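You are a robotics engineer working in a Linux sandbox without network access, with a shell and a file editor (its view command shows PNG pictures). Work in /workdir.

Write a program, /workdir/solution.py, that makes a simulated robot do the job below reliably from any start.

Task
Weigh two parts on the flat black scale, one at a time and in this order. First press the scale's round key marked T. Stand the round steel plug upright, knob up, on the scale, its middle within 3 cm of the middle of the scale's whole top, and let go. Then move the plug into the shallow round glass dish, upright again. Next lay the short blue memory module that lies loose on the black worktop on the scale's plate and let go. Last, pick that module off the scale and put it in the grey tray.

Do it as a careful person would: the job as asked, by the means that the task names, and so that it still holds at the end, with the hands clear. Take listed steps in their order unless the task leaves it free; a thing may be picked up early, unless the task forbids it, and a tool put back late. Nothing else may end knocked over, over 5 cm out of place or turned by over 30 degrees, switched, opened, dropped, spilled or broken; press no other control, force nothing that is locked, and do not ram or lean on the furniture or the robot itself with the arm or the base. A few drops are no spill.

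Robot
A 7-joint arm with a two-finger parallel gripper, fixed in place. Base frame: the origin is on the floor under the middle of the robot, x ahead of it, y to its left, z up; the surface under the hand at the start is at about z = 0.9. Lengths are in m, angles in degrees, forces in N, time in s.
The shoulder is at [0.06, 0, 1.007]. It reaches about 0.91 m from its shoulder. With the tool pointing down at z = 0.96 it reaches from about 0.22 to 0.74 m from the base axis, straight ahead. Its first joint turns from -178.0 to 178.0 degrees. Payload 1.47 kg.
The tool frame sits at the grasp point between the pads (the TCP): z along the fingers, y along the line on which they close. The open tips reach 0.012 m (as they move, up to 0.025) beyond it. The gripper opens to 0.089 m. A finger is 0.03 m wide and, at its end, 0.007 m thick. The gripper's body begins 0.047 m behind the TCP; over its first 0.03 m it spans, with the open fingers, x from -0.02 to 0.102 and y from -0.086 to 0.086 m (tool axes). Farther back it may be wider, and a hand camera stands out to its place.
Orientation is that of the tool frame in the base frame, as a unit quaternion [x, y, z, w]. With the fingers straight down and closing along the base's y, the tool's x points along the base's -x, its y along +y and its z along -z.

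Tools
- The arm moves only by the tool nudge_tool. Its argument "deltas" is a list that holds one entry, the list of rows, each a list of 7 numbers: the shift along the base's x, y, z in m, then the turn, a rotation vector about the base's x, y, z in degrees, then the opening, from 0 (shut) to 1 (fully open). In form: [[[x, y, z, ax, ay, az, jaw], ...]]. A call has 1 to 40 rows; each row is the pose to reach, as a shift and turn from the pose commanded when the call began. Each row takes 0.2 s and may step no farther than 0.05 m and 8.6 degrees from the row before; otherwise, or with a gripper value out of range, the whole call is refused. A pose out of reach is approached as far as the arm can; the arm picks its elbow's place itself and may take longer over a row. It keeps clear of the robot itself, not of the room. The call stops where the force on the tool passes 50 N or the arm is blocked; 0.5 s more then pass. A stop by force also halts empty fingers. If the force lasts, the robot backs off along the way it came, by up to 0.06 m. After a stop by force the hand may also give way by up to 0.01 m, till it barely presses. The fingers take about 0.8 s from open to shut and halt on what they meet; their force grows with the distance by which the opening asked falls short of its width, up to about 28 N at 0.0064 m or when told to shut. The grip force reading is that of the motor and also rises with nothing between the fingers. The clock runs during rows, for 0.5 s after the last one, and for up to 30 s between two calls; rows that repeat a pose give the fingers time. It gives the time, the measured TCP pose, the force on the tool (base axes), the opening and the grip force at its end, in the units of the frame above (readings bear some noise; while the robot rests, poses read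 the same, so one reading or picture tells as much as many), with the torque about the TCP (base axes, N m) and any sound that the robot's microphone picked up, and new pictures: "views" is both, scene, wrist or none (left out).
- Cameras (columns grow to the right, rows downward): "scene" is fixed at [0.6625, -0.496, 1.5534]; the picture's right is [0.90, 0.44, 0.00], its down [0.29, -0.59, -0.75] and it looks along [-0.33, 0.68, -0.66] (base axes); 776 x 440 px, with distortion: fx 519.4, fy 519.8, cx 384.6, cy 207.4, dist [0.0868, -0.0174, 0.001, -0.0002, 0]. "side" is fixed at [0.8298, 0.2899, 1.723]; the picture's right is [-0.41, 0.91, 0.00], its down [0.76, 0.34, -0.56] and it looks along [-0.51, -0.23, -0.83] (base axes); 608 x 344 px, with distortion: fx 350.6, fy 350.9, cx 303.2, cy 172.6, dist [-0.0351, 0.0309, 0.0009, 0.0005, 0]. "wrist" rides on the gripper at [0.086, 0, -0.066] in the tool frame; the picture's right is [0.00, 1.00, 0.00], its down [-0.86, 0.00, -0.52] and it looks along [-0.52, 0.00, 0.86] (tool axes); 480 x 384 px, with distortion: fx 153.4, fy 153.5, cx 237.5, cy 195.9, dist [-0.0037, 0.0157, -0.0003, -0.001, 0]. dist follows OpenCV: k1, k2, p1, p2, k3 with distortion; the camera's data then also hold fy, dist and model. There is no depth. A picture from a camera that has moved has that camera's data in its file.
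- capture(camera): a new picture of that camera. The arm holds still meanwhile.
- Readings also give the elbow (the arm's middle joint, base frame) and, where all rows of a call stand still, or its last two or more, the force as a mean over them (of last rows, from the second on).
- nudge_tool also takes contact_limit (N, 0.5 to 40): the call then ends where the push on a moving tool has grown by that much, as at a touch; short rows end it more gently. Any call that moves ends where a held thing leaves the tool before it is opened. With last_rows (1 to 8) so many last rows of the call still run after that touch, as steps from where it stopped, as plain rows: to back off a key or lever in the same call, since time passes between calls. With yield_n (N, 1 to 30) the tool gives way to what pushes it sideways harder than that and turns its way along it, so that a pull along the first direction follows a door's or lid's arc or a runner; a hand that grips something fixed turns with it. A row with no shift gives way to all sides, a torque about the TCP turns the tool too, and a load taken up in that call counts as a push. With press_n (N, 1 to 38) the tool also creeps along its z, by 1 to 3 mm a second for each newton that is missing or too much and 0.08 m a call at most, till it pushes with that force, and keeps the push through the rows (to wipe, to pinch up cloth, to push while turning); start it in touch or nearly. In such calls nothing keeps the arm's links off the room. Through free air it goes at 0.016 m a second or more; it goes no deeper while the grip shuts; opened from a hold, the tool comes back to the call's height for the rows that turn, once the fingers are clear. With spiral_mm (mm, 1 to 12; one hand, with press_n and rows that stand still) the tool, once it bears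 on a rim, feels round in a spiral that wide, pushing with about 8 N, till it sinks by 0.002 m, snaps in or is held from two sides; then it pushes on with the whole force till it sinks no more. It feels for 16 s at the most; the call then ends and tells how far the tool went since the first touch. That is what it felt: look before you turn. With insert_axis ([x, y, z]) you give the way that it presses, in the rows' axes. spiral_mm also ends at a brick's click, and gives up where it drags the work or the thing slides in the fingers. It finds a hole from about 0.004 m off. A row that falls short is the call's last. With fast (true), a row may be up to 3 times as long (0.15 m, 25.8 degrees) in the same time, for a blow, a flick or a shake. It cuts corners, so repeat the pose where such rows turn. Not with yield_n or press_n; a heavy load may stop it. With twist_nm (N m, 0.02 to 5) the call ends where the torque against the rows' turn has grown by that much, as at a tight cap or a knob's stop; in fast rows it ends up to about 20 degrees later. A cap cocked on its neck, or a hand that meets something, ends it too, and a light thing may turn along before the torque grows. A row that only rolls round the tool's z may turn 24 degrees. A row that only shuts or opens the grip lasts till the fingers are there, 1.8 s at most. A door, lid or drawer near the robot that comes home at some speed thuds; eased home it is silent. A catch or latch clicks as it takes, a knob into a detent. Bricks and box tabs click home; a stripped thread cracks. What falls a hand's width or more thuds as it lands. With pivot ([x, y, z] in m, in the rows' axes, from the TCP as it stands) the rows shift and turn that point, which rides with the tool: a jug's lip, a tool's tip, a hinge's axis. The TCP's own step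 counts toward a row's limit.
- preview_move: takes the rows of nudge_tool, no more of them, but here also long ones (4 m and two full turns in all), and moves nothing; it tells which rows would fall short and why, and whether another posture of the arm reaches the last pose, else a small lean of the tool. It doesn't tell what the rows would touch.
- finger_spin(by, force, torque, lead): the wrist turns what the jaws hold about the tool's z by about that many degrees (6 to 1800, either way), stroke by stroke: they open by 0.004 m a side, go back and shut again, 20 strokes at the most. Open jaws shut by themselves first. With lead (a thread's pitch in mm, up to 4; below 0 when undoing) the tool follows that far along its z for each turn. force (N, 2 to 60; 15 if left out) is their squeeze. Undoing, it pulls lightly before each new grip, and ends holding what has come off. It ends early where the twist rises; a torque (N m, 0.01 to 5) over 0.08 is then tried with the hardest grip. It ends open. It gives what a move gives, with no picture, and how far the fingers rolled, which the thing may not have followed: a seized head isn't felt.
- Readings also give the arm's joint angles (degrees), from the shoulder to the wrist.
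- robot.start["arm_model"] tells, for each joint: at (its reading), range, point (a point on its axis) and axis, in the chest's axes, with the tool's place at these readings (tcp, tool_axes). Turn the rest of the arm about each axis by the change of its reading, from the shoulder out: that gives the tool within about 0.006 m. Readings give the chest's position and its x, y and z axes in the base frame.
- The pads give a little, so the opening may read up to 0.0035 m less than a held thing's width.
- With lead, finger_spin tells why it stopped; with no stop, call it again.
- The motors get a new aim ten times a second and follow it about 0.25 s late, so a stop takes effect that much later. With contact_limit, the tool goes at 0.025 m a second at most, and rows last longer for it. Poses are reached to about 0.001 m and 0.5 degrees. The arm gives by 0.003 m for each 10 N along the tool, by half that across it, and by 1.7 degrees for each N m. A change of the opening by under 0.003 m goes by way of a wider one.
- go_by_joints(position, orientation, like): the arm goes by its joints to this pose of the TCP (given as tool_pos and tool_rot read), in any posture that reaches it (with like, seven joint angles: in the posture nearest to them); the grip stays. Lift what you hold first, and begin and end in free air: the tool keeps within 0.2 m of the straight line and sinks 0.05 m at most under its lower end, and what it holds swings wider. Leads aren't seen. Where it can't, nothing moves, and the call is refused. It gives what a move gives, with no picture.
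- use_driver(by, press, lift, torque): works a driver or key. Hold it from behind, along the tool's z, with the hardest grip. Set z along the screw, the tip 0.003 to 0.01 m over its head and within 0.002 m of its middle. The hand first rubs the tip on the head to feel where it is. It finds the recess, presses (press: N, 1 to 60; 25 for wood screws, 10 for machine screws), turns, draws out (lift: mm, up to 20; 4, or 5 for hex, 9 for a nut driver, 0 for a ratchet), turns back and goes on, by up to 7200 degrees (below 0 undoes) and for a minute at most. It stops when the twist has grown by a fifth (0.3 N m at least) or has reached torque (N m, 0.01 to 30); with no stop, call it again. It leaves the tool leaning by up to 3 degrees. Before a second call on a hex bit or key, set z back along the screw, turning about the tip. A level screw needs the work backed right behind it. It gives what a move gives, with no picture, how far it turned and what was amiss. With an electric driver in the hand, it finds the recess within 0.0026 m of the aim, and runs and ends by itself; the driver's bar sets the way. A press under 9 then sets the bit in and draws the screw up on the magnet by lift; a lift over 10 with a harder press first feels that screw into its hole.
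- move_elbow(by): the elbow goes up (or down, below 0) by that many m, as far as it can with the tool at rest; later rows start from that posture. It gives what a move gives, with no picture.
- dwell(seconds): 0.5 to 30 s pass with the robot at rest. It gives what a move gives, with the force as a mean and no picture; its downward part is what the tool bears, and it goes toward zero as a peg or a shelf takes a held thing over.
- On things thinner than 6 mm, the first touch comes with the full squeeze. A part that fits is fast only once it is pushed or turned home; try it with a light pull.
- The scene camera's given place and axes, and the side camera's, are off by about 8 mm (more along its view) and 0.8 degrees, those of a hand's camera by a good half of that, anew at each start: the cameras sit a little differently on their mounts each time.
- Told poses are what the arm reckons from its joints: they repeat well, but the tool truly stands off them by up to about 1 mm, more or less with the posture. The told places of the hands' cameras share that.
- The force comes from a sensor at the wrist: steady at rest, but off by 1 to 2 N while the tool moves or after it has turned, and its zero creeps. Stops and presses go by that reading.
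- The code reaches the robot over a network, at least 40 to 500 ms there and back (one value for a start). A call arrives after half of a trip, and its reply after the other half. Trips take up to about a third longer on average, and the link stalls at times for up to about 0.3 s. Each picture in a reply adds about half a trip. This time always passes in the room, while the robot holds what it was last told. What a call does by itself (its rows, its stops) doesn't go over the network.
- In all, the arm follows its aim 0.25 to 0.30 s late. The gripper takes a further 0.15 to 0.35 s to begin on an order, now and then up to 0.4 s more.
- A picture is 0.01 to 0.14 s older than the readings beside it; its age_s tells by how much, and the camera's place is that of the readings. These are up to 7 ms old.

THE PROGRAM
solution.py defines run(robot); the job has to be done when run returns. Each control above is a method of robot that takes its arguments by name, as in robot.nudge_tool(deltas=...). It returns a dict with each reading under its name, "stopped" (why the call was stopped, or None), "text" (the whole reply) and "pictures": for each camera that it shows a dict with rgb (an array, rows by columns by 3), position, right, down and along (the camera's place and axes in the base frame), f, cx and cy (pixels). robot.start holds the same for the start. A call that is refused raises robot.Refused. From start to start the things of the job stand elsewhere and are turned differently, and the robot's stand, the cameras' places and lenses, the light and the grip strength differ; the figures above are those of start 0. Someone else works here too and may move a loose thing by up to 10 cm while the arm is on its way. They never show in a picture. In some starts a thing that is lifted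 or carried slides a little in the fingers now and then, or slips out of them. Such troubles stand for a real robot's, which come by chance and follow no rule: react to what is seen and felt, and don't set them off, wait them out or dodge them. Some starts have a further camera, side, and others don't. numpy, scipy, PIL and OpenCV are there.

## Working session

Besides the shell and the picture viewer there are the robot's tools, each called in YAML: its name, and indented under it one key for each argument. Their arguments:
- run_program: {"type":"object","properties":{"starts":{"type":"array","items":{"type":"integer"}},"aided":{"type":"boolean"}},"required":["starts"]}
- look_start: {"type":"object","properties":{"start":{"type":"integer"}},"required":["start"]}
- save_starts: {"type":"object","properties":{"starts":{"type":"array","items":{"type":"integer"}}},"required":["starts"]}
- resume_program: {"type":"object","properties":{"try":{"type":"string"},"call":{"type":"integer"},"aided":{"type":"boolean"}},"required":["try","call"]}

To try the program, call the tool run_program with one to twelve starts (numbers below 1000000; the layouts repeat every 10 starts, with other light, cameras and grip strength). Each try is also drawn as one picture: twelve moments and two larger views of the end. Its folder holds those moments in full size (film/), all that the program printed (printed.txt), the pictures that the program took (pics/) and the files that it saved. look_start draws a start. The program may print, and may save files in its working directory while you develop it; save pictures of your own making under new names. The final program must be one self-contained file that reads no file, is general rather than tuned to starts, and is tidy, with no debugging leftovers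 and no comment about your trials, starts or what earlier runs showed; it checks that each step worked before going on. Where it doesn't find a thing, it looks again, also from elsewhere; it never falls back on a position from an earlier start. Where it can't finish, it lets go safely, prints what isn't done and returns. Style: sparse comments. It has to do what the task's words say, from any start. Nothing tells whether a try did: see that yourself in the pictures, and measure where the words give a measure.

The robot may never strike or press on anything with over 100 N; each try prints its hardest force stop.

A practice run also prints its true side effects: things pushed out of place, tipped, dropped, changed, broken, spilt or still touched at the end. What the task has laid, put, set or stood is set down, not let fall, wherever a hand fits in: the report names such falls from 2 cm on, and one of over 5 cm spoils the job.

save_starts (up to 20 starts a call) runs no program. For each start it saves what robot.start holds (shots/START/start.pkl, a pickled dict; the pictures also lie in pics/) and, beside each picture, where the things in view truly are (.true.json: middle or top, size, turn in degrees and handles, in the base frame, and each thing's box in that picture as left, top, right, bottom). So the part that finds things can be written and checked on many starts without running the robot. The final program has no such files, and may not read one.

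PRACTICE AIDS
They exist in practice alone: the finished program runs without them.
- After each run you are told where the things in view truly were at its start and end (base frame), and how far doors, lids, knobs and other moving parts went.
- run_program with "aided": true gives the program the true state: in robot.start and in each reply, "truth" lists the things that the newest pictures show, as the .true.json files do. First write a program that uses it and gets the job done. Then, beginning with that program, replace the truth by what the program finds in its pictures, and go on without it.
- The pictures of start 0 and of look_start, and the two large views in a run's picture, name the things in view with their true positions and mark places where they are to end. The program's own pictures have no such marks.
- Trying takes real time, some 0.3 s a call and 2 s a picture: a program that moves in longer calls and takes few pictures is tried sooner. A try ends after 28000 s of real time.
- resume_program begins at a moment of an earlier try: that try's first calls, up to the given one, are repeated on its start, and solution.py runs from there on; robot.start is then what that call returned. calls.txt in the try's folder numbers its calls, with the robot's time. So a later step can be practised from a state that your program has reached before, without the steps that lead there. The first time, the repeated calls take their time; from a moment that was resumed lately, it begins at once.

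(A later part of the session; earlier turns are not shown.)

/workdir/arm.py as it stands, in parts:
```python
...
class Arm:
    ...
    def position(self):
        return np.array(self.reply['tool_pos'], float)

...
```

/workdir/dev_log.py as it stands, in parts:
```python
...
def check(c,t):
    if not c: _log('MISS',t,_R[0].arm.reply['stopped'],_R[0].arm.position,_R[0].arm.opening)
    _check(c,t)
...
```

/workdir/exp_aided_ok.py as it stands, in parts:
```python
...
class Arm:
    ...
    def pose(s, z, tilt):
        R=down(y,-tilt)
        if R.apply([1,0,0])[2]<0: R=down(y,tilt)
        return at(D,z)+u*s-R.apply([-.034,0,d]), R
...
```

```bash
cd /workdir && cat vision.py
```

```text
# ---------------------------------------------------------------- finding things

def ramp(value, low, high):
    return np.clip((value - low) / (high - low), 0, 1)


def band_mean(image, seen, inner, outer, cell):
    """At each place, the mean of the image over the ring between two radii."""
    r = np.hypot(*grid((0, 0), outer, 0, cell)[..., :2].T)
    kernel = ((r >= inner) & (r <= outer)).astype(np.float32)
    weight = seen.astype(np.float32)
    return cv2.filter2D(image * weight, -1, kernel) / (cv2.filter2D(weight, -1, kernel) + .02 * kernel.sum())


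def brightness(rgb):
    return np.log(np.maximum(rgb.mean(-1), 0) + 12)


def yellowness(rgb):
    return (rgb[..., :2].mean(-1) - rgb[..., 2]) / (np.maximum(rgb.mean(-1), 0) + 15)


def blueness(rgb):
    return (rgb[..., 2] - rgb[..., :2].max(-1)) / (np.maximum(rgb.mean(-1), 0) + 25)


def edge_field(rgb, seen, sharpness):
    """Edge direction as a complex number of doubled angle; its size is near 1 on any clean edge or line."""
    grey = rgb.mean(-1)
    layers = np.dstack([grey, 1.5 * (rgb[..., 2] - grey), 1.5 * (rgb[..., 0] - rgb[..., 1])]) / np.sqrt(
        np.maximum(blur(grey, 3 * sharpness), 0) + 20)[..., None]
    layers = blur(layers, .7 * sharpness)
    gx, gy = cv2.Sobel(layers, -1, 1, 0), cv2.Sobel(layers, -1, 0, 1)
    seen = cv2.erode(seen.astype(np.uint8), np.ones((3, 3), np.uint8), iterations=int(sharpness + 1))
    parts = np.dstack([(gx * gx - gy * gy).sum(-1), 2 * (gx * gy).sum(-1), (gx * gx + gy * gy).sum(-1)])
    real, imag, energy = cv2.split(blur(parts * seen[..., None], .8 * sharpness))
    noise = np.percentile(energy[seen > 0], 25) if seen.any() else 1.0
    return 1.4 * (real + 1j * imag) / (energy + blur(energy, 3 * sharpness) + 2 * noise + 1e-4)


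def scale_colours(rgb, seen, cell):
    light = brightness(rgb)
    return ramp(band_mean(light, seen, 0, .012, cell) - band_mean(light, seen, .034, .044, cell), 0, .3)


def plug_colours(rgb, seen, cell):
    inside = band_mean(yellowness(rgb), seen, .012, .03, cell)
    around = band_mean(yellowness(rgb), seen, .04, .05, cell)
    shine = band_mean(brightness(rgb), seen, .012, .03, cell) - band_mean(brightness(rgb), seen, .04, .05, cell)
    return .4 + .6 * np.maximum(ramp(around - inside, .01, .07), ramp(shine, .1, .4))


def dish_colours(rgb, seen, cell):
    inside = band_mean(yellowness(rgb), seen, 0, .028, cell)
    around = band_mean(yellowness(rgb), seen, .041, .05, cell)
    shade = band_mean(brightness(rgb), seen, 0, .028, cell) - band_mean(brightness(rgb), seen, .041, .05, cell)
    return 1 - .5 * np.maximum(ramp(around - inside, .08, .16), ramp(np.abs(shade), .4, .8))


def tray_colours(rgb, seen, cell):
    return ramp(band_mean(brightness(rgb), seen, 0, .05, cell), np.log(40), np.log(70))


def module_colours(rgb, seen, cell):
    blue = np.clip(blueness(rgb) - .04, 0, .12)
    inside = band_mean(blue, seen, 0, .028, cell)
    return ramp(inside - band_mean(blue, seen, .038, .05, cell), .003, .018) * (1 - .6 * ramp(inside, .065, .09))


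# parts: (height over what it stands on, outline); turn: the angle after which it looks the same;
# bases: the heights that it may stand on; good: the least score that counts; view: the TCP's height for a look
Shape = namedtuple('Shape', 'name parts turn colours bases cell good view')
Found = namedtuple('Found', 'place yaw score picture')

DISPLAY_OUTLINE = box_outline(*DISPLAY_SIZE, spacing=.0015)
SCALE_OUTLINE = np.r_[DISPLAY_OUTLINE, box_outline(*SCALE_SIZE, (DISPLAY_TO_MIDDLE, 0), .02, .005)]
TRAY_OUTLINE = np.concatenate([box_outline(*np.subtract(TRAY_SIZE, rim), corner=.012, spacing=.004)
                               for rim in (0, .009)])
MODULE_OUTLINE = np.concatenate([
    box_outline(*MODULE_SIZE, spacing=.0015), [[x, -.0118, 0, 1] for x in np.linspace(-.03, .03, 24)],
    *(box_outline(.0105, .0085, (x, y), .002, .003) for x in (-.0245, .0245) for y in (-.0042, .0068))])

SCALE = Shape('scale', [(SCALE_HEIGHT, SCALE_OUTLINE)], 360, scale_colours,
              bases=[TABLE], cell=.002, good=.48, view=1.04)
DISPLAY = SCALE._replace(name='display', parts=[(SCALE_HEIGHT, DISPLAY_OUTLINE)], turn=180, cell=.001)
PLUG = Shape('plug', [(.002, ring_outline(PLUG_RADIUS)), (.006, ring_outline(.0275, count=50))], 0, plug_colours,
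             bases=[TABLE, TABLE + TRAY_FLOOR, TABLE + SCALE_HEIGHT], cell=.001, good=.5, view=1.02)
DISH = Shape('dish', [(DISH_HEIGHT, ring_outline(.037))], 0, dish_colours,
             bases=[TABLE], cell=.001, good=.43, view=1.0)
TRAY = Shape('tray', [(TRAY_HEIGHT, TRAY_OUTLINE)], 180, tray_colours,
             bases=[TABLE], cell=.002, good=.48, view=1.04)
MODULE = Shape('module', [(.002, MODULE_OUTLINE)], 360, module_colours,
               bases=[TABLE + .003, TABLE + SCALE_HEIGHT], cell=.001, good=.28, view=1.02)


def score_map(picture, shape, centre, half, base, cell, yaws):
    """How well the shape fits at each place of a level grid, and at which yaw."""
    layers = []
    for height, outline in shape.parts:
        points = grid(centre, half, base + height, cell)
        rgb, seen = picture.sample(points)
        if not layers:
            colours = shape.colours(rgb, seen, cell)
            size = next_fast_len(len(rgb) + int(np.abs(outline[:, :2]).max() * 1.2 / cell))
        pixel = (picture.origin[2] - base) / picture.data['f']
        field = edge_field(rgb, seen, max(.8, .7 * pixel / cell))
        layers.append((fft2(field.astype(np.complex64), (size, size)), outline))
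    count = sum(len(outline) for _, outline in layers)
    best = np.full(seen.shape, -1.0, np.float32)
    best_yaw = np.zeros(seen.shape, np.float32)
    for yaw in yaws:
        total = 0
        for spectrum, outline in layers:
            cells = np.rint(-turned(outline[:, :2], yaw) / cell).astype(int) % size
            kernel = np.zeros((size, size), np.complex64)
            np.add.at(kernel, (cells[:, 1], cells[:, 0]), (turned(outline[:, 2:], yaw) @ [1, -1j]) ** 2)
            total = total + spectrum * fft2(kernel)
        score = ifft2(total).real[:len(best), :len(best)] / count
        best_yaw[score > best] = yaw
        best = np.maximum(best, score)
    return best * colours, best_yaw


def all_yaws(shape, cell):
    extent = np.abs(shape.parts[0][1][:, :2]).max()
    return np.arange(0, shape.turn, np.degrees(2 * cell / extent)) if shape.turn else [0.0]


def peak(picture, shape, centre, half, base, cell, yaws):
    margin = np.abs(shape.parts[0][1][:, :2]).max() * 1.2 + .012
    score, yaw = score_map(picture, shape, centre, half + margin, base, cell, yaws)
    points = grid(centre, half + margin, base, cell)
    score[np.linalg.norm(points[..., :2] - centre[:2], axis=-1) > half] = -1
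    k = np.unravel_index(score.argmax(), score.shape)
    return Found(points[k], float(yaw[k]), float(score[k]), picture)


def find(picture, shape, near, within):
    """The best fit of the shape near a place."""
    cell = shape.cell
    rough = max((peak(picture, shape, near, within, base, cell, all_yaws(shape, cell)) for base in shape.bases),
                key=lambda found: found.score)
    yaws = rough.yaw + np.linspace(-3, 3, 9) if shape.turn else [0.0]
    return peak(picture, shape, rough.place, 3 * cell, rough.place[2], cell / 2, yaws)


def leaning_plug(lean):
    """The plug with its edge on the table and its disc sloping down along x."""
    cos, sin, _ = heading(lean)
    x, y, nx, ny, up = np.concatenate([np.insert(outline, 4, height, axis=1) for height, outline in PLUG.parts]).T
    rows = np.c_[x * cos + up * sin, y, np.c_[nx, ny * cos] / np.hypot(nx, ny * cos)[:, None]]
    levels = np.round(((PLUG_RADIUS - x) * sin + up * cos) / .005) * .005
    return PLUG._replace(parts=[(z, rows[levels == z]) for z in np.unique(levels)], turn=360, bases=[TABLE])


def with_lean(plug):
    """The best fit for a plug that may have come to rest against an edge, and its lean."""
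    fits = [(find(plug.picture, leaning_plug(lean), plug.place, .02), lean) for lean in (21, 30, 39)]
    return max([(plug, 0), *fits], key=lambda fit: fit[0].score * (1 if fit[1] else 1.05))


def search(pictures, shape):
    """Places within reach where several of the pictures agree on the shape, the likeliest first."""
    centre, half, cell = (.38, .15), .5, max(.002, 1.5 * shape.cell)
    points = grid(centre, half, TABLE, cell)
    slack = cv2.getStructuringElement(cv2.MORPH_ELLIPSE, (2 * round(.016 / cell) + 1,) * 2)
    votes = np.zeros(points.shape[:2], np.float32)
    for base in shape.bases:
        scores = [score_map(picture, shape, centre, half, base, cell, all_yaws(shape, cell))[0]
                  for picture in pictures]
        votes = np.maximum(votes, sum(np.maximum(cv2.dilate(score, slack) / shape.good - .6, 0) for score in scores))
    radius = np.linalg.norm(points[..., :2] - SHOULDER[:2], axis=-1)
    votes = blur(votes, .006 / cell) * (radius > .18) * (radius < .78)
    least = max(.5, .6 * votes.max())
    places = []
    while len(places) < 3 and votes.max() > least:
        places.append(points[np.unravel_index(votes.argmax(), votes.shape)])
        votes[np.linalg.norm(points[..., :2] - places[-1][:2], axis=-1) < .1] = 0
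    return places


def display_edges(picture, points, normals, span):
    """The pixels where the bright display ends along each normal, their normals, and which are trustworthy."""
    rgb, seen = picture.sample(points[:, None] + np.linspace(-span, span, 41)[:, None] * normals[:, None])
    fall = -np.gradient(cv2.GaussianBlur(rgb[..., 1], (0, 0), 1.5, sigmaY=.01), axis=1)
    k = np.clip(fall.argmax(1), 1, 39)
    before, top, after = (fall[np.arange(len(k)), k + d] for d in (-1, 0, 1))
    k = k + np.clip(.5 * (before - after) / np.minimum(before - 2 * top + after, -1e-6), -1, 1)
    edge = points + (k / 20 - 1)[:, None] * span * normals
    pixels = picture.project(edge)
    along = picture.project(edge + .001 * np.cross([0, 0, 1], normals)) - pixels
    across = along[:, ::-1] * [1, -1] / np.linalg.norm(along, axis=1, keepdims=True)
    return pixels, across, seen.all(1) & (top > .3 * np.median(top))


def fit_mount(views):
    """The wrist camera's true mount, from several views of the scale's display, and the misfit in pixels."""
    def outline(x, y, yaw, size=DISPLAY_SIZE):
        points = turned(DISPLAY_OUTLINE[:, :2] * size / DISPLAY_SIZE, yaw) + [x, y]
        return (np.insert(points, 2, TABLE + SCALE_HEIGHT, axis=1),
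                np.insert(turned(DISPLAY_OUTLINE[:, 2:], yaw), 2, 0, axis=1))

    def misfit(q):
        points = outline(*q[6:9], q[9:])[0]
        errors = []
        for view, (pixels, across, usable) in zip(views, edges):
            view.picture.place(q[:6])
            errors.append(((view.picture.project(points) - pixels) * across).sum(1)[usable])
        return np.concatenate(errors)

    first = views[0].yaw
    edges = [display_edges(view.picture, *outline(*view.place[:2], first + (view.yaw - first + 90) % 180 - 90), .004)
             for view in views]
    q = np.r_[np.zeros(6), views[0].place[:2], first, DISPLAY_SIZE]
    for _ in range(3):
        q = least_squares(lambda q: np.r_[misfit(q), q[:3] / .013, q[3:6] / .027], q, loss='soft_l1', f_scale=.3,
                          x_scale=np.r_[[.001] * 8, 1, .001, .001]).x
        error = float(np.median(np.abs(misfit(q))))
        edges = [display_edges(view.picture, *outline(*q[6:9], q[9:]), .003) for view in views]
    return q[:6], error


def free_end(tray):
    """The place for the module: that half of the tray's floor which shows the least colour."""
    ends = [tray.place + side * .042 * heading(tray.yaw) for side in (1, -1)]

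    def clutter(end):
        rgb, seen = tray.picture.sample(grid(end, .032, TABLE + TRAY_FLOOR, .001))
        rgb = blur(rgb, 1)
        return np.mean(np.where(seen, np.ptp(rgb, axis=-1) > .2 * (rgb.mean(-1) + 20), .05))

    return min(ends, key=clutter)
```

```bash
cd /workdir && cat job.py
```

```text
# ---------------------------------------------------------------- looking about

class Lookout:
    """Finds things roughly in a survey of the bench, and exactly with the wrist camera close up."""

    # radius, height and turn of the hand, and the azimuths at which it stops
    SURVEYS = [(.42, 1.11, 80, (70, 45, 20, -5)), (.40, 1.13, 40, (80, 55, 30, 5, -15)),
               (.38, 1.12, 125, (75, 50, 25, 0))]

    def __init__(self, robot, arm):
        self.robot = robot
        self.arm = arm
        self.mount = np.zeros(6)
        self.surveys = 0
        self.fixed_views = []
        self.wrist_views = []
        self.last = {}

    def capture(self, camera):
        return self.robot.capture(camera=camera)['pictures'][camera]

    def snap(self, pose):
        try:
            self.arm.travel(pose, rest=1, picture=True)
        except FellShort:
            pass
        data = (self.arm.reply.get('pictures') or {}).get('wrist') or self.capture('wrist')
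        return Picture(data, self.mount, self.arm.opening)

    def survey(self):
        radius, height, turn, azimuths = self.SURVEYS[self.surveys % len(self.SURVEYS)]
        self.surveys += 1
        self.arm.rise()
        self.arm.move(np.r_[at(self.arm.pose, height), self.arm.pose[3:]], width=0)
        self.wrist_views = []
        for az in azimuths:
            self.wrist_views.append(self.snap(pose_at(SHOULDER + radius * heading(az), height, az + turn)))
            if az == azimuths[0]:
                self.fixed_views = [Picture(self.capture(camera)) for camera in ('scene', 'side')
                                    if camera in self.robot.start['pictures']]

    def look(self, shape, place, height, turn=80, offset=.03):
        """Looks at a place, and once more from closer by if the thing stands aside; None if it is not seen."""
        for _ in range(3):
            yaw = azimuth(place) + turn
            found = find(self.snap(pose_at(place + offset * heading(yaw), height, yaw)), shape, place, .12)
            centred = distance(found.place, place) < .025
            expected = shape.name in self.last and distance(found.place, self.last[shape.name]) < .01
            if centred and found.score >= shape.good * (.65 if expected else 1):
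                self.last[shape.name] = found.place
                return found
            if centred or found.score < .75 * shape.good:
                break
            place = found.place
        return None

    def guesses(self, shape):
        """Places worth a look; the longer nothing better turns up, the fainter a match may be."""
        known = [self.last[shape.name]] if shape.name in self.last else []
        if self.wrist_views:
            for place in known or search(self.wrist_views + self.fixed_views, shape)[:1]:
                yield shape, place
        for share in (.9, .8, .7):
            self.survey()
            faint = shape._replace(good=share * shape.good)
            for place in search(self.wrist_views + self.fixed_views, faint) + known:
                yield faint, place

    def locate(self, shape):
        for sought, place in self.guesses(shape):
            for turn in (80, 35):
                found = self.look(sought, place, shape.view, turn)
                if found:
                    return found
        raise NotFound(f'the {shape.name} was not found')

    def calibrate(self, scale):
        views = [find(scale.picture, DISPLAY, scale.place, .01)]
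        for turn, height, offset in ((110, .99, .07), (200, 1.04, .06), (110, 1.08, 0), (155, 1.02, .04)):
            yaw = azimuth(scale.place) + turn
            picture = self.snap(pose_at(scale.place + offset * heading(yaw), height, yaw))
            views.append(find(picture, DISPLAY, scale.place, .025))
        views = [view for view in views if view.score >= DISPLAY.good]
        check(len(views) >= 3, "the scale's display was not seen clearly")
        mount, error = fit_mount(views)
        check(error < .6, 'the views of the display did not agree')
        self.mount = mount
        for picture in self.wrist_views:
            picture.place(mount)


# ---------------------------------------------------------------- the job

# width: of the thing between the fingers; jaws: the opening to go round it;
# turn: of the hand from the thing's long axis; shift: of the fingers from its middle
Grip = namedtuple('Grip', 'shape width jaws pitch turn shift', defaults=(0, 0, 0))
# hang: from the TCP down to the thing's underside; origin: the pose in which it was gripped
Load = namedtuple('Load', 'grip hang origin')

BY_KNOB = Grip(PLUG, .020, .044)
BY_SIDES = [Grip(MODULE, MODULE_SIZE[1], .038, shift=shift) for shift in (0, .014, -.014, .026, -.026)]
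# pitched, so that only the corners of the tips go down, between low things beside the module
BY_ENDS = [Grip(MODULE, MODULE_SIZE[0], .077, 20, turn, shift) for shift in (0, .007, -.007) for turn in (90, -90)]
BY_CORNERS = [Grip(MODULE, width, width + .009, 0, turn)
              for width, turn in ((.068, 90), (.0727, 78), (.0727, 102), (.0743, 66), (.0743, 114))]


def on_scale(scale, from_display):
    return scale.place + from_display * heading(scale.yaw)


def in_tray(module, tray):
    ends = module.place + np.outer([-.5, .5], MODULE_SIZE[0] * heading(module.yaw))
    return beyond(ends, tray.place, tray.yaw, TRAY_SIZE).max() < -.005


class Job:
    def __init__(self, robot):
        self.robot = robot
        self.arm = Arm(robot)
        self.eyes = Lookout(robot, self.arm)
        self.load = None
        self.scale = None
        self.tray = None
        self.failed_grips = []

    def off_scale(self, place):
        return beyond(place, on_scale(self.scale, DISPLAY_TO_MIDDLE), self.scale.yaw, SCALE_SIZE)

    def off_tray(self, place):
        return beyond(place, self.tray.place, self.tray.yaw, TRAY_SIZE)

    def get_ready(self):
        if not self.eyes.surveys:
            try:
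                self.arm.unwind(at(SHOULDER + .4 * heading(25), 1.18))
            except self.robot.Refused:
                pass
        self.eyes.last.clear()
        self.eyes.calibrate(self.eyes.locate(SCALE._replace(good=.4)))    # the camera is still a little off

    def tare(self):
        arm = self.arm
        scale = self.eyes.locate(SCALE)
        key = scale.place + DISPLAY_TO_KEY * heading(scale.yaw - 90)
        pose = tips_at(key, TABLE + KEY_HEIGHT, easy_yaw(key), 0)
        arm.travel(pose + [0, 0, .025, 0, 0, 0], width=0)
        arm.lower(pose[2], pose[2] - .009, force=6)
        heard = arm.reply['text']
        arm.rise()
        check('click' in heard + arm.reply['text'], 'the key did not click')

    def weigh_plug(self):
        self.scale = self.eyes.locate(SCALE)
        self.pick_plug()
        self.put_on_scale(DISPLAY_TO_MIDDLE)
        self.confirm_on_scale(PLUG, DISPLAY_TO_MIDDLE)

    def store_plug(self):
        if self.off_scale(self.eyes.last[PLUG.name]).max() > -.04:
            self.weigh_plug()    # after a slip, the scale is a level place for a new grip
        dish = self.eyes.locate(DISH)
        self.pick_plug()
        height, turn = self.arm.pose[2], lined_up(dish.place, self.scale.yaw + 90) - azimuth(dish.place)
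        dish = (self.eyes.look(DISH, dish.place, height, turn, .06)
                or self.eyes.look(DISH, dish.place, height, turn + 20, .07))
        check(dish, 'the dish was no longer there')
        self.seat_plug(dish)
        place = self.arm.position
        self.let_go()
        check(distance(self.eyes.locate(PLUG).place, place) < .012, 'the plug did not stay in the dish')

    def weigh_module(self):
        self.scale, self.tray = self.eyes.locate(SCALE), self.eyes.locate(TRAY)
        self.pick_module(self.eyes.locate(MODULE))
        self.put_on_scale(DISPLAY_TO_PLATE)
        self.confirm_on_scale(MODULE, DISPLAY_TO_PLATE)

    def store_module(self):
        self.tray = self.eyes.locate(TRAY)
        module = self.eyes.locate(MODULE)
        if in_tray(module, self.tray):
            return
        self.pick_module(module)
        if self.load.grip not in BY_SIDES or distance(module.place, on_scale(self.scale, DISPLAY_TO_PLATE)) > .06:
            self.put_on_scale(DISPLAY_TO_PLATE)
            raise Missed('the module had to be laid flat again for a good grip')
        arm, tray = self.arm, self.tray
        end_first = lined_up(tray.place, self.scale.yaw + 90)    # so it cannot drop between scale and tray
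        for place in (arm.position, tray.place):
            arm.travel(pose_at(place, arm.pose[2], end_first))
        crosswise = lined_up(tray.place, tray.yaw + 90) - azimuth(tray.place)
        tray = self.eyes.look(TRAY, tray.place, arm.pose[2], crosswise, .035)
        check(tray, 'the tray was no longer there')
        place = free_end(tray)
        self.set_down(place, lined_up(place, tray.yaw), TABLE + TRAY_FLOOR)
        check(in_tray(self.eyes.locate(MODULE), self.eyes.locate(TRAY)), 'the module is not in the tray')

    def put_on_scale(self, from_display):
        place = on_scale(self.scale, from_display)
        self.set_down(place, easy_yaw(place), TABLE + SCALE_HEIGHT)

    def confirm_on_scale(self, shape, from_display):
        self.robot.dwell(seconds=2)
        thing = self.eyes.locate(shape)
        self.scale = self.eyes.locate(SCALE)
        check(distance(thing.place, on_scale(self.scale, from_display)) < .02,
              f'the {shape.name} is not in its place on the scale')

    def pick_plug(self):
        """Rests the fingertips on the plug's disc, either side of the knob, and grips from just above it."""
        arm = self.arm
        plug, lean = with_lean(self.eyes.locate(PLUG))
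        arm.move(width=BY_KNOB.jaws)
        if not lean:
            plug = self.eyes.look(PLUG, plug.place, plug.place[2] + .08, offset=.02)
            check(plug, 'the plug was not seen from close up')
        sin = heading(lean)[1]
        knob = plug.place + KNOB_HEIGHT * sin * heading(plug.yaw)
        disc = PLUG_DISC_HEIGHT + PLUG_RADIUS * sin
        pose = tips_at(knob, knob[2] + disc, lined_up(knob, plug.yaw) if lean else arm.pose[3], BY_KNOB.jaws)
        arm.travel(pose + [0, 0, .035, 0, 0, 0])
        met = arm.lower(pose[2], TABLE + tip_reach(BY_KNOB.jaws) - .002)
        check(met and arm.position[2] < pose[2] + .01, 'the fingers did not get down beside the knob')
        underside = arm.tips().min() - disc
        arm.shift(.0025)
        self.take_hold(BY_KNOB, underside)
        arm.shift(.009, step=.003)
        self.lift()

    def pick_module(self, module):
        module = self.from_above(module)
        grip, place, yaw = self.choose_grip(module)
        try:
            self.straddle(grip, place, yaw)
            self.take_hold(grip, TABLE + SCALE_HEIGHT * (self.off_scale(module.place).max() < -.012))
        except Missed:
            self.failed_grips.append(grip)
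            if grip not in BY_SIDES and module.place[2] < TABLE + .005 and self.off_tray(module.place).max() > 0:
                self.arm.release(grip.jaws)
                self.draw_forward(self.from_above(module))
            raise
        self.failed_grips.clear()
        self.arm.shift(.009, step=.003, rest=3)
        if self.arm.burden > SNAG_FORCE and self.off_scale(module.place).max() < .04:
            self.draw_out()
        self.lift()

    def from_above(self, module):
        """Looks again from straight above, where a raised or leaning module does not seem shifted."""
        self.arm.move(width=BY_SIDES[0].jaws)
        any_height = MODULE._replace(bases=TABLE + np.array([.002, .01, .018, .026]))
        return self.eyes.look(any_height, module.place, TABLE + .085, 100, CAMERA_PLACE[0]) or module

    def draw_forward(self, module):
        """Slides a hemmed-in module a little toward the bench's front, with the fingertips on its back."""
        arm = self.arm
        yaw = lined_up(module.place, self.scale.yaw + 90)
        arm.travel(tips_at(module.place, CARRY_HEIGHT + .005, yaw, 0), width=0)
        height = tips_at(module.place, module.place[2], yaw, 0)[2]
        if arm.lower(height, height - .006) and arm.tips().max() < TABLE + .006:
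            arm.shift(-.002)
            arm.touch(arm.pose - np.r_[.03 * heading(self.scale.yaw), 0, 0, 0], 6, .002)

    def draw_out(self):
        """Frees a module whose end is caught under the scale's overhanging edge."""
        arm, origin = self.arm, self.load.origin
        away = heading(self.scale.yaw + 90 * self.off_scale(origin).argmax())
        away *= np.sign(away @ (origin[:3] - on_scale(self.scale, DISPLAY_TO_MIDDLE)))
        arm.move(origin, step=.003)
        arm.move(origin + pose_at(.02 * away, .01, 0), step=.003)
        arm.shift(.006, step=.003, rest=3)
        check(arm.burden < SNAG_FORCE, 'it was caught on something')

    def choose_grip(self, module):
        """The grip, its place and its yaw that leave the fingers most room and have not failed yet."""
        scale, tray = self.scale, self.tray
        size, side = (TRAY_SIZE, 1) if self.off_tray(module.place).max() > 0 else (np.subtract(TRAY_SIZE, .02), -1)
        walls = [(on_scale(scale, DISPLAY_TO_MIDDLE), scale.yaw, SCALE_SIZE, TABLE + SCALE_HEIGHT, 1),
                 (tray.place, tray.yaw, size, TABLE + TRAY_HEIGHT, side)]
        slope = .35 if module.place[2] > TABLE + .005 else 0    # a raised module may be had by its high end
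        az = azimuth(module.place)
        options = []
        for k, grip in enumerate(BY_SIDES + BY_ENDS + BY_CORNERS):
            yaw = az + (lined_up(module.place, module.yaw) + grip.turn - az) % 360
            if abs(yaw - az - 180) < 170:
                place = module.place + grip.shift * heading(yaw)
                pose = tips_at(place, place[2] + slope * abs(grip.shift), yaw, grip.jaws, grip.pitch)
                room = clearance(pose, grip.jaws, walls)
                doubt = sum(.004 * (abs(failed.width - grip.width) < .01) + .01 * (failed == grip)
                            for failed in self.failed_grips)
                options.append((min(room, .003) - doubt - .0001 * k, grip, place, yaw))
        return max(options, key=lambda option: option[0])[1:]

    def straddle(self, grip, place, yaw):
        """Feels the ground under each finger, so that both come down beside the thin board's edges."""
        arm = self.arm
        tilt = np.degrees(.0066 / grip.jaws)
        deepest = max(TABLE - .006, place[2] - .012 - .4 * abs(grip.shift))

        def feel(above, expected, roll):
            check(arm.move(tips_at(place, expected + above, yaw, grip.jaws, grip.pitch, roll), width=grip.jaws),
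                  'the way was blocked')
            height = arm.pose[2] - above
            arm.lower(height, height + deepest - expected)
            return arm.tips()

        first = feel(max(.02, CARRY_HEIGHT + .005 - place[2]), place[2] + .003, tilt)
        arm.shift(.008)
        second = feel(.012, first.min(), -tilt)
        arm.shift(.008)
        ground = np.minimum(first, second)
        step = ground[1] - ground[0]
        roll = np.degrees(.8 * step / grip.jaws) if abs(step) < .006 else 0
        tips = feel(.007, max(ground.max(), second.min()), roll)
        check(tips.max() < place[2] + .011, 'there was no room for the fingers beside the module')
        if grip not in BY_SIDES:
            arm.shift(.0015)    # wide fingers stretch out as they shut

    def take_hold(self, grip, underside):
        self.arm.grasp(grip.width)
        self.load = Load(grip, self.arm.position[2] - underside, self.arm.pose.copy())

    def lift(self):
        arm = self.arm
        arm.move(pose_at(arm.pose, CARRY_HEIGHT + self.load.hang, arm.pose[3], self.load.grip.pitch))

    def set_down(self, place, yaw, surface):
        arm, grip = self.arm, self.load.grip
        height = surface + self.load.hang
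        arm.travel(pose_at(place + grip.shift * heading(yaw), arm.pose[2], yaw, grip.pitch))
        met = arm.lower(height, surface + tip_reach(grip.width) - .008)
        check(met and arm.position[2] < height + .011, f'the {grip.shape.name} found no level place')
        self.let_go()

    def let_go(self):
        grip, self.load = self.load.grip, None
        self.eyes.last[grip.shape.name] = self.arm.position
        if self.arm.holding and grip in BY_SIDES:
            self.arm.shift(.001)    # opening fingers that touch the ground would drag it
        self.arm.release(grip.jaws)

    def seat_plug(self, dish):
        """The plug barely fits: it goes in tilted, draws the dish along by its low edge and is then levelled."""
        arm = self.arm
        yaw, rim = arm.pose[3], TABLE + DISH_HEIGHT
        arm.travel(pose_at(dish.place + .012 * heading(yaw), arm.pose[2], yaw))
        met = arm.lower(rim + self.load.hang, rim + self.load.hang - .007)
        hang = arm.position[2] - rim
        check(met and hang < self.load.hang + .012, "the dish's rim was not felt")

        def edge_at(ahead, depth, tilt):
            edge = at(dish.place, rim - depth) + ahead * heading(yaw)
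            return np.r_[edge - attitude(yaw, tilt).apply([-PLUG_RADIUS, 0, hang]), yaw, tilt, 0]

        arm.shift(.007)
        arm.move(edge_at(.028, -.007, 15))
        arm.touch(edge_at(.028, .005, 15), 3, .001)
        ahead = .038
        for _ in range(3):
            arm.move(edge_at(ahead, .005, 15), step=.0015)
            arm.follow([edge_at(ahead + .005 * k, .005, 15 * (1 - k)) for k in np.linspace(0, 1, 21)],
                       contact_limit=2.5)
            ahead += .005
            met = arm.touch(edge_at(ahead - .0005, DISH_HEIGHT + .003, 0), step=.0008)
            depth = rim + hang - arm.position[2]
            if depth > DISH_DEPTH - .003:
                check(met and depth < DISH_DEPTH + .0028, 'the plug came down beside the dish')
                return
        raise Missed("the plug caught on the dish's rim")

    def clear_hand(self):
        """Puts back what is still held, or notes where it fell, and lifts the hand."""
        arm, load = self.arm, self.load
        if load and arm.holding:
            with suppress(Missed, self.robot.Refused):
                height = max(arm.pose[2], CARRY_HEIGHT + load.hang)
                arm.move(np.r_[at(arm.pose, height), arm.pose[3:]])
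                arm.move(np.r_[at(load.origin, height), load.origin[3:]])
                arm.lower(load.origin[2], TABLE + load.hang - .004)
        with suppress(Missed, self.robot.Refused):
            if load:
                self.let_go()
            else:
                arm.release(max(arm.width, min(arm.opening + .008, MAX_OPENING)))

    def attempt(self, step):
        """Repeats a step till it has worked; returns what went wrong last if it never does."""
        trouble = None
        for _ in range(ATTEMPTS):
            try:
                step()
                return None
            except NotFound as error:
                self.clear_hand()
                return str(error)
            except (Missed, self.robot.Refused) as error:
                trouble = str(error)
                self.clear_hand()
        return trouble


def run(robot):
    job = Job(robot)
    steps = [('find the scale', job.get_ready),
             ('press the T key', job.tare),
             ('stand the plug on the scale', job.weigh_plug),
             ('put the plug in the dish', job.store_plug),
             ('lay the module on the scale', job.weigh_module),
             ('put the module in the tray', job.store_module)]
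    for k, (name, step) in enumerate(steps):
        trouble = job.attempt(step)
        if trouble:
            print(f'Stopped because {trouble}. Not done: ' + '; '.join(name for name, _ in steps[k:]) + '.')
            break
    else:
        print('All steps are done.')
```

```bash
cd /workdir && python - <<'E'
s=open('job.py').read()
s=s.replace("check(met and arm.position[2] < pose[2] + .01, 'the fingers did not get down beside the knob')","check(met and arm.position[2] < pose[2] + .01 + .015 * sin, 'the fingers did not get down beside the knob')")
open('job.py','w').write(s)
E
./build.sh dev; cat dev_log.py; cat lg.sh; awk 'length>120' head.py arm.py cam.py vision.py job.py; ls
```

```text
1082 solution.py


# ---- dev logging
_LOG=open('log.txt','w'); _R=[None]; _T={}; _N=[0]
def _log(*a):
    r=_R[0]; print(f"[{r.arm.reply['time_s']:.0f}]" if r else '',*a,file=_LOG,flush=True)
_NAMES={'plug':'plug','dish':'glass dish','module':'laptop memory module','tray':'laptop tray','scale':'bench scale pan','display':'bench scale pan'}
_find=find
def find(picture,shape,near,within):
    f=_find(picture,shape,near,within); e=''
    for t in _R[0].arm.reply.get('truth',[]):
        if t['name']==_NAMES[shape.name] and not (shape.name=='module' and t['size'][2]<.0025):
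            c=np.array(t.get('centre',t.get('top')))
            if shape.name in('scale','display'): c=c-.104*heading(45)
            e=f"err {1000*distance(c,f.place):.1f}"+(f" z{c[2]:.3f} t{t.get('tilt')}" if shape.name in('module','plug') else '')
    _log('  find',shape.name,f.place.round(3),f'y{f.yaw:.0f} s{f.score:.2f} d{1000*distance(near,f.place):.0f}',e); return f
_search=search
def search(p,shape):
    r=_search(p,shape); _log('  search',shape.name,[q[:2].round(3).tolist() for q in r]); return r
_fit=fit_mount
def fit_mount(v):
    m,e=_fit(v); _log('  mount',m.round(5).tolist(),round(e,2)); return m,e
_check=check
def check(c,t):
    if not c: _log('MISS',t,_R[0].arm.reply['stopped'],_R[0].arm.position,_R[0].arm.opening)
    _check(c,t)
_follow=Arm.follow
def _f(self,poses,*a,**k):
    try: ok=_follow(self,poses,*a,**k)
    except Slipped: _log('SLIP',self.position,self.opening); print('SLIP',self.position); raise
    if not ok: _log('    stop',self.reply['stopped'][:28],self.pose.round(4).tolist(),'tips',self.tips().round(4))
    return ok
Arm.follow=_f
_grasp=Arm.grasp
def _g(self,*a):
    try: _grasp(self,*a)
    finally: _log('    grasp',self.opening)
Arm.grasp=_g
_att=Job.attempt
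def _a(self,step):
    _R[0]=self; _log('STEP',step.__name__); return _att(self,step)
Job.attempt=_a
_cg=Job.choose_grip
def _c(self,m):
    g,p,y=_cg(self,m); _log('  GRIP','ends' if g.turn else 'sides',g.turn,g.shift,round(y)); return g,p,y
Job.choose_grip=_c
np.set_printoptions(suppress=True,linewidth=200)

_df=Job.draw_forward
def _d(self,m):
    _log('  DRAG',m.place.round(3)); return _df(self,m)
Job.draw_forward=_d

_b=Arm.burden.fget
def _bu(self):
    v=_b(self); _log('    burden module',round(v,2)); return v
Arm.burden=property(_bu)
_fs=FellShort.__init__
def _fi(self,*a):
    _log('SHORT',_R[0].arm.position,_R[0].arm.opening); _fs(self,*a)
FellShort.__init__=_fi

_wl=with_lean
def with_lean(p):
    _find_log=globals()['find']; globals()['find']=_find
    try: r=_wl(p)
    finally: globals()['find']=_find_log
    if r[1]: _log('  LEAN',r[1],round(r[0].yaw),round(r[0].score,2),r[0].place.round(3))
    return r
#!/bin/bash
# lg.sh RUN : compact stats of the dev logs of a run
cd /workdir; python - "$@" <<'PY'
import sys,re,glob,collections
for pre in sys.argv[1:]:
  for f in sorted(glob.glob(f'runs/{pre}_start*/log.txt')):
    S=collections.defaultdict(list); E=collections.defaultdict(list); ev=[]; step=''
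    for l in open(f):
        m=re.search(r'find (\w+).* s(-?[\d.]+) d(\d+) ?(?:err ([\d.]+))?',l)
        if m:
            S[m[1]].append(float(m[2]))
            if m[4] and step!='get_ready': E[m[1]].append(float(m[4]))
            if int(m[3])>25: ev.append(f'{step}:{m[1]} aside {m[3]} s{m[2]}')
        if 'STEP' in l: step=l.split()[-1]
        if re.search('MISS|SLIP|DROP|FAIL|SHORT',l): ev.append(step+':'+l.strip()[:70])
        if 'mount' in l: ev.append('cal'+l.split()[-1])
    print(f.split('/')[1],' '.join(f"{k[:4]} {min(v):.2f}"+(f"/{max(E[k]):.0f}mm" if E[k] else '') for k,v in S.items()),ev)
PY
arm.py
build.sh
cam.py
dev_args.py
dev_collect.py
dev_drop.py
dev_log.py
dev_res.py
dev_resume.py
dev_trace.py
dev_try.py
ev.sh
exp_aided_ok.py
head.py
job.py
lg.sh
mkres.py
mounts.pkl
old
pics
pk.py
pl.sh
runs
shots
solution.py
start0
t0.py
t_cal.py
t_lean.py
t_neg.py
t_s2.py
t_survey.py
t_vis.py
tools.py
v
vision.py
```

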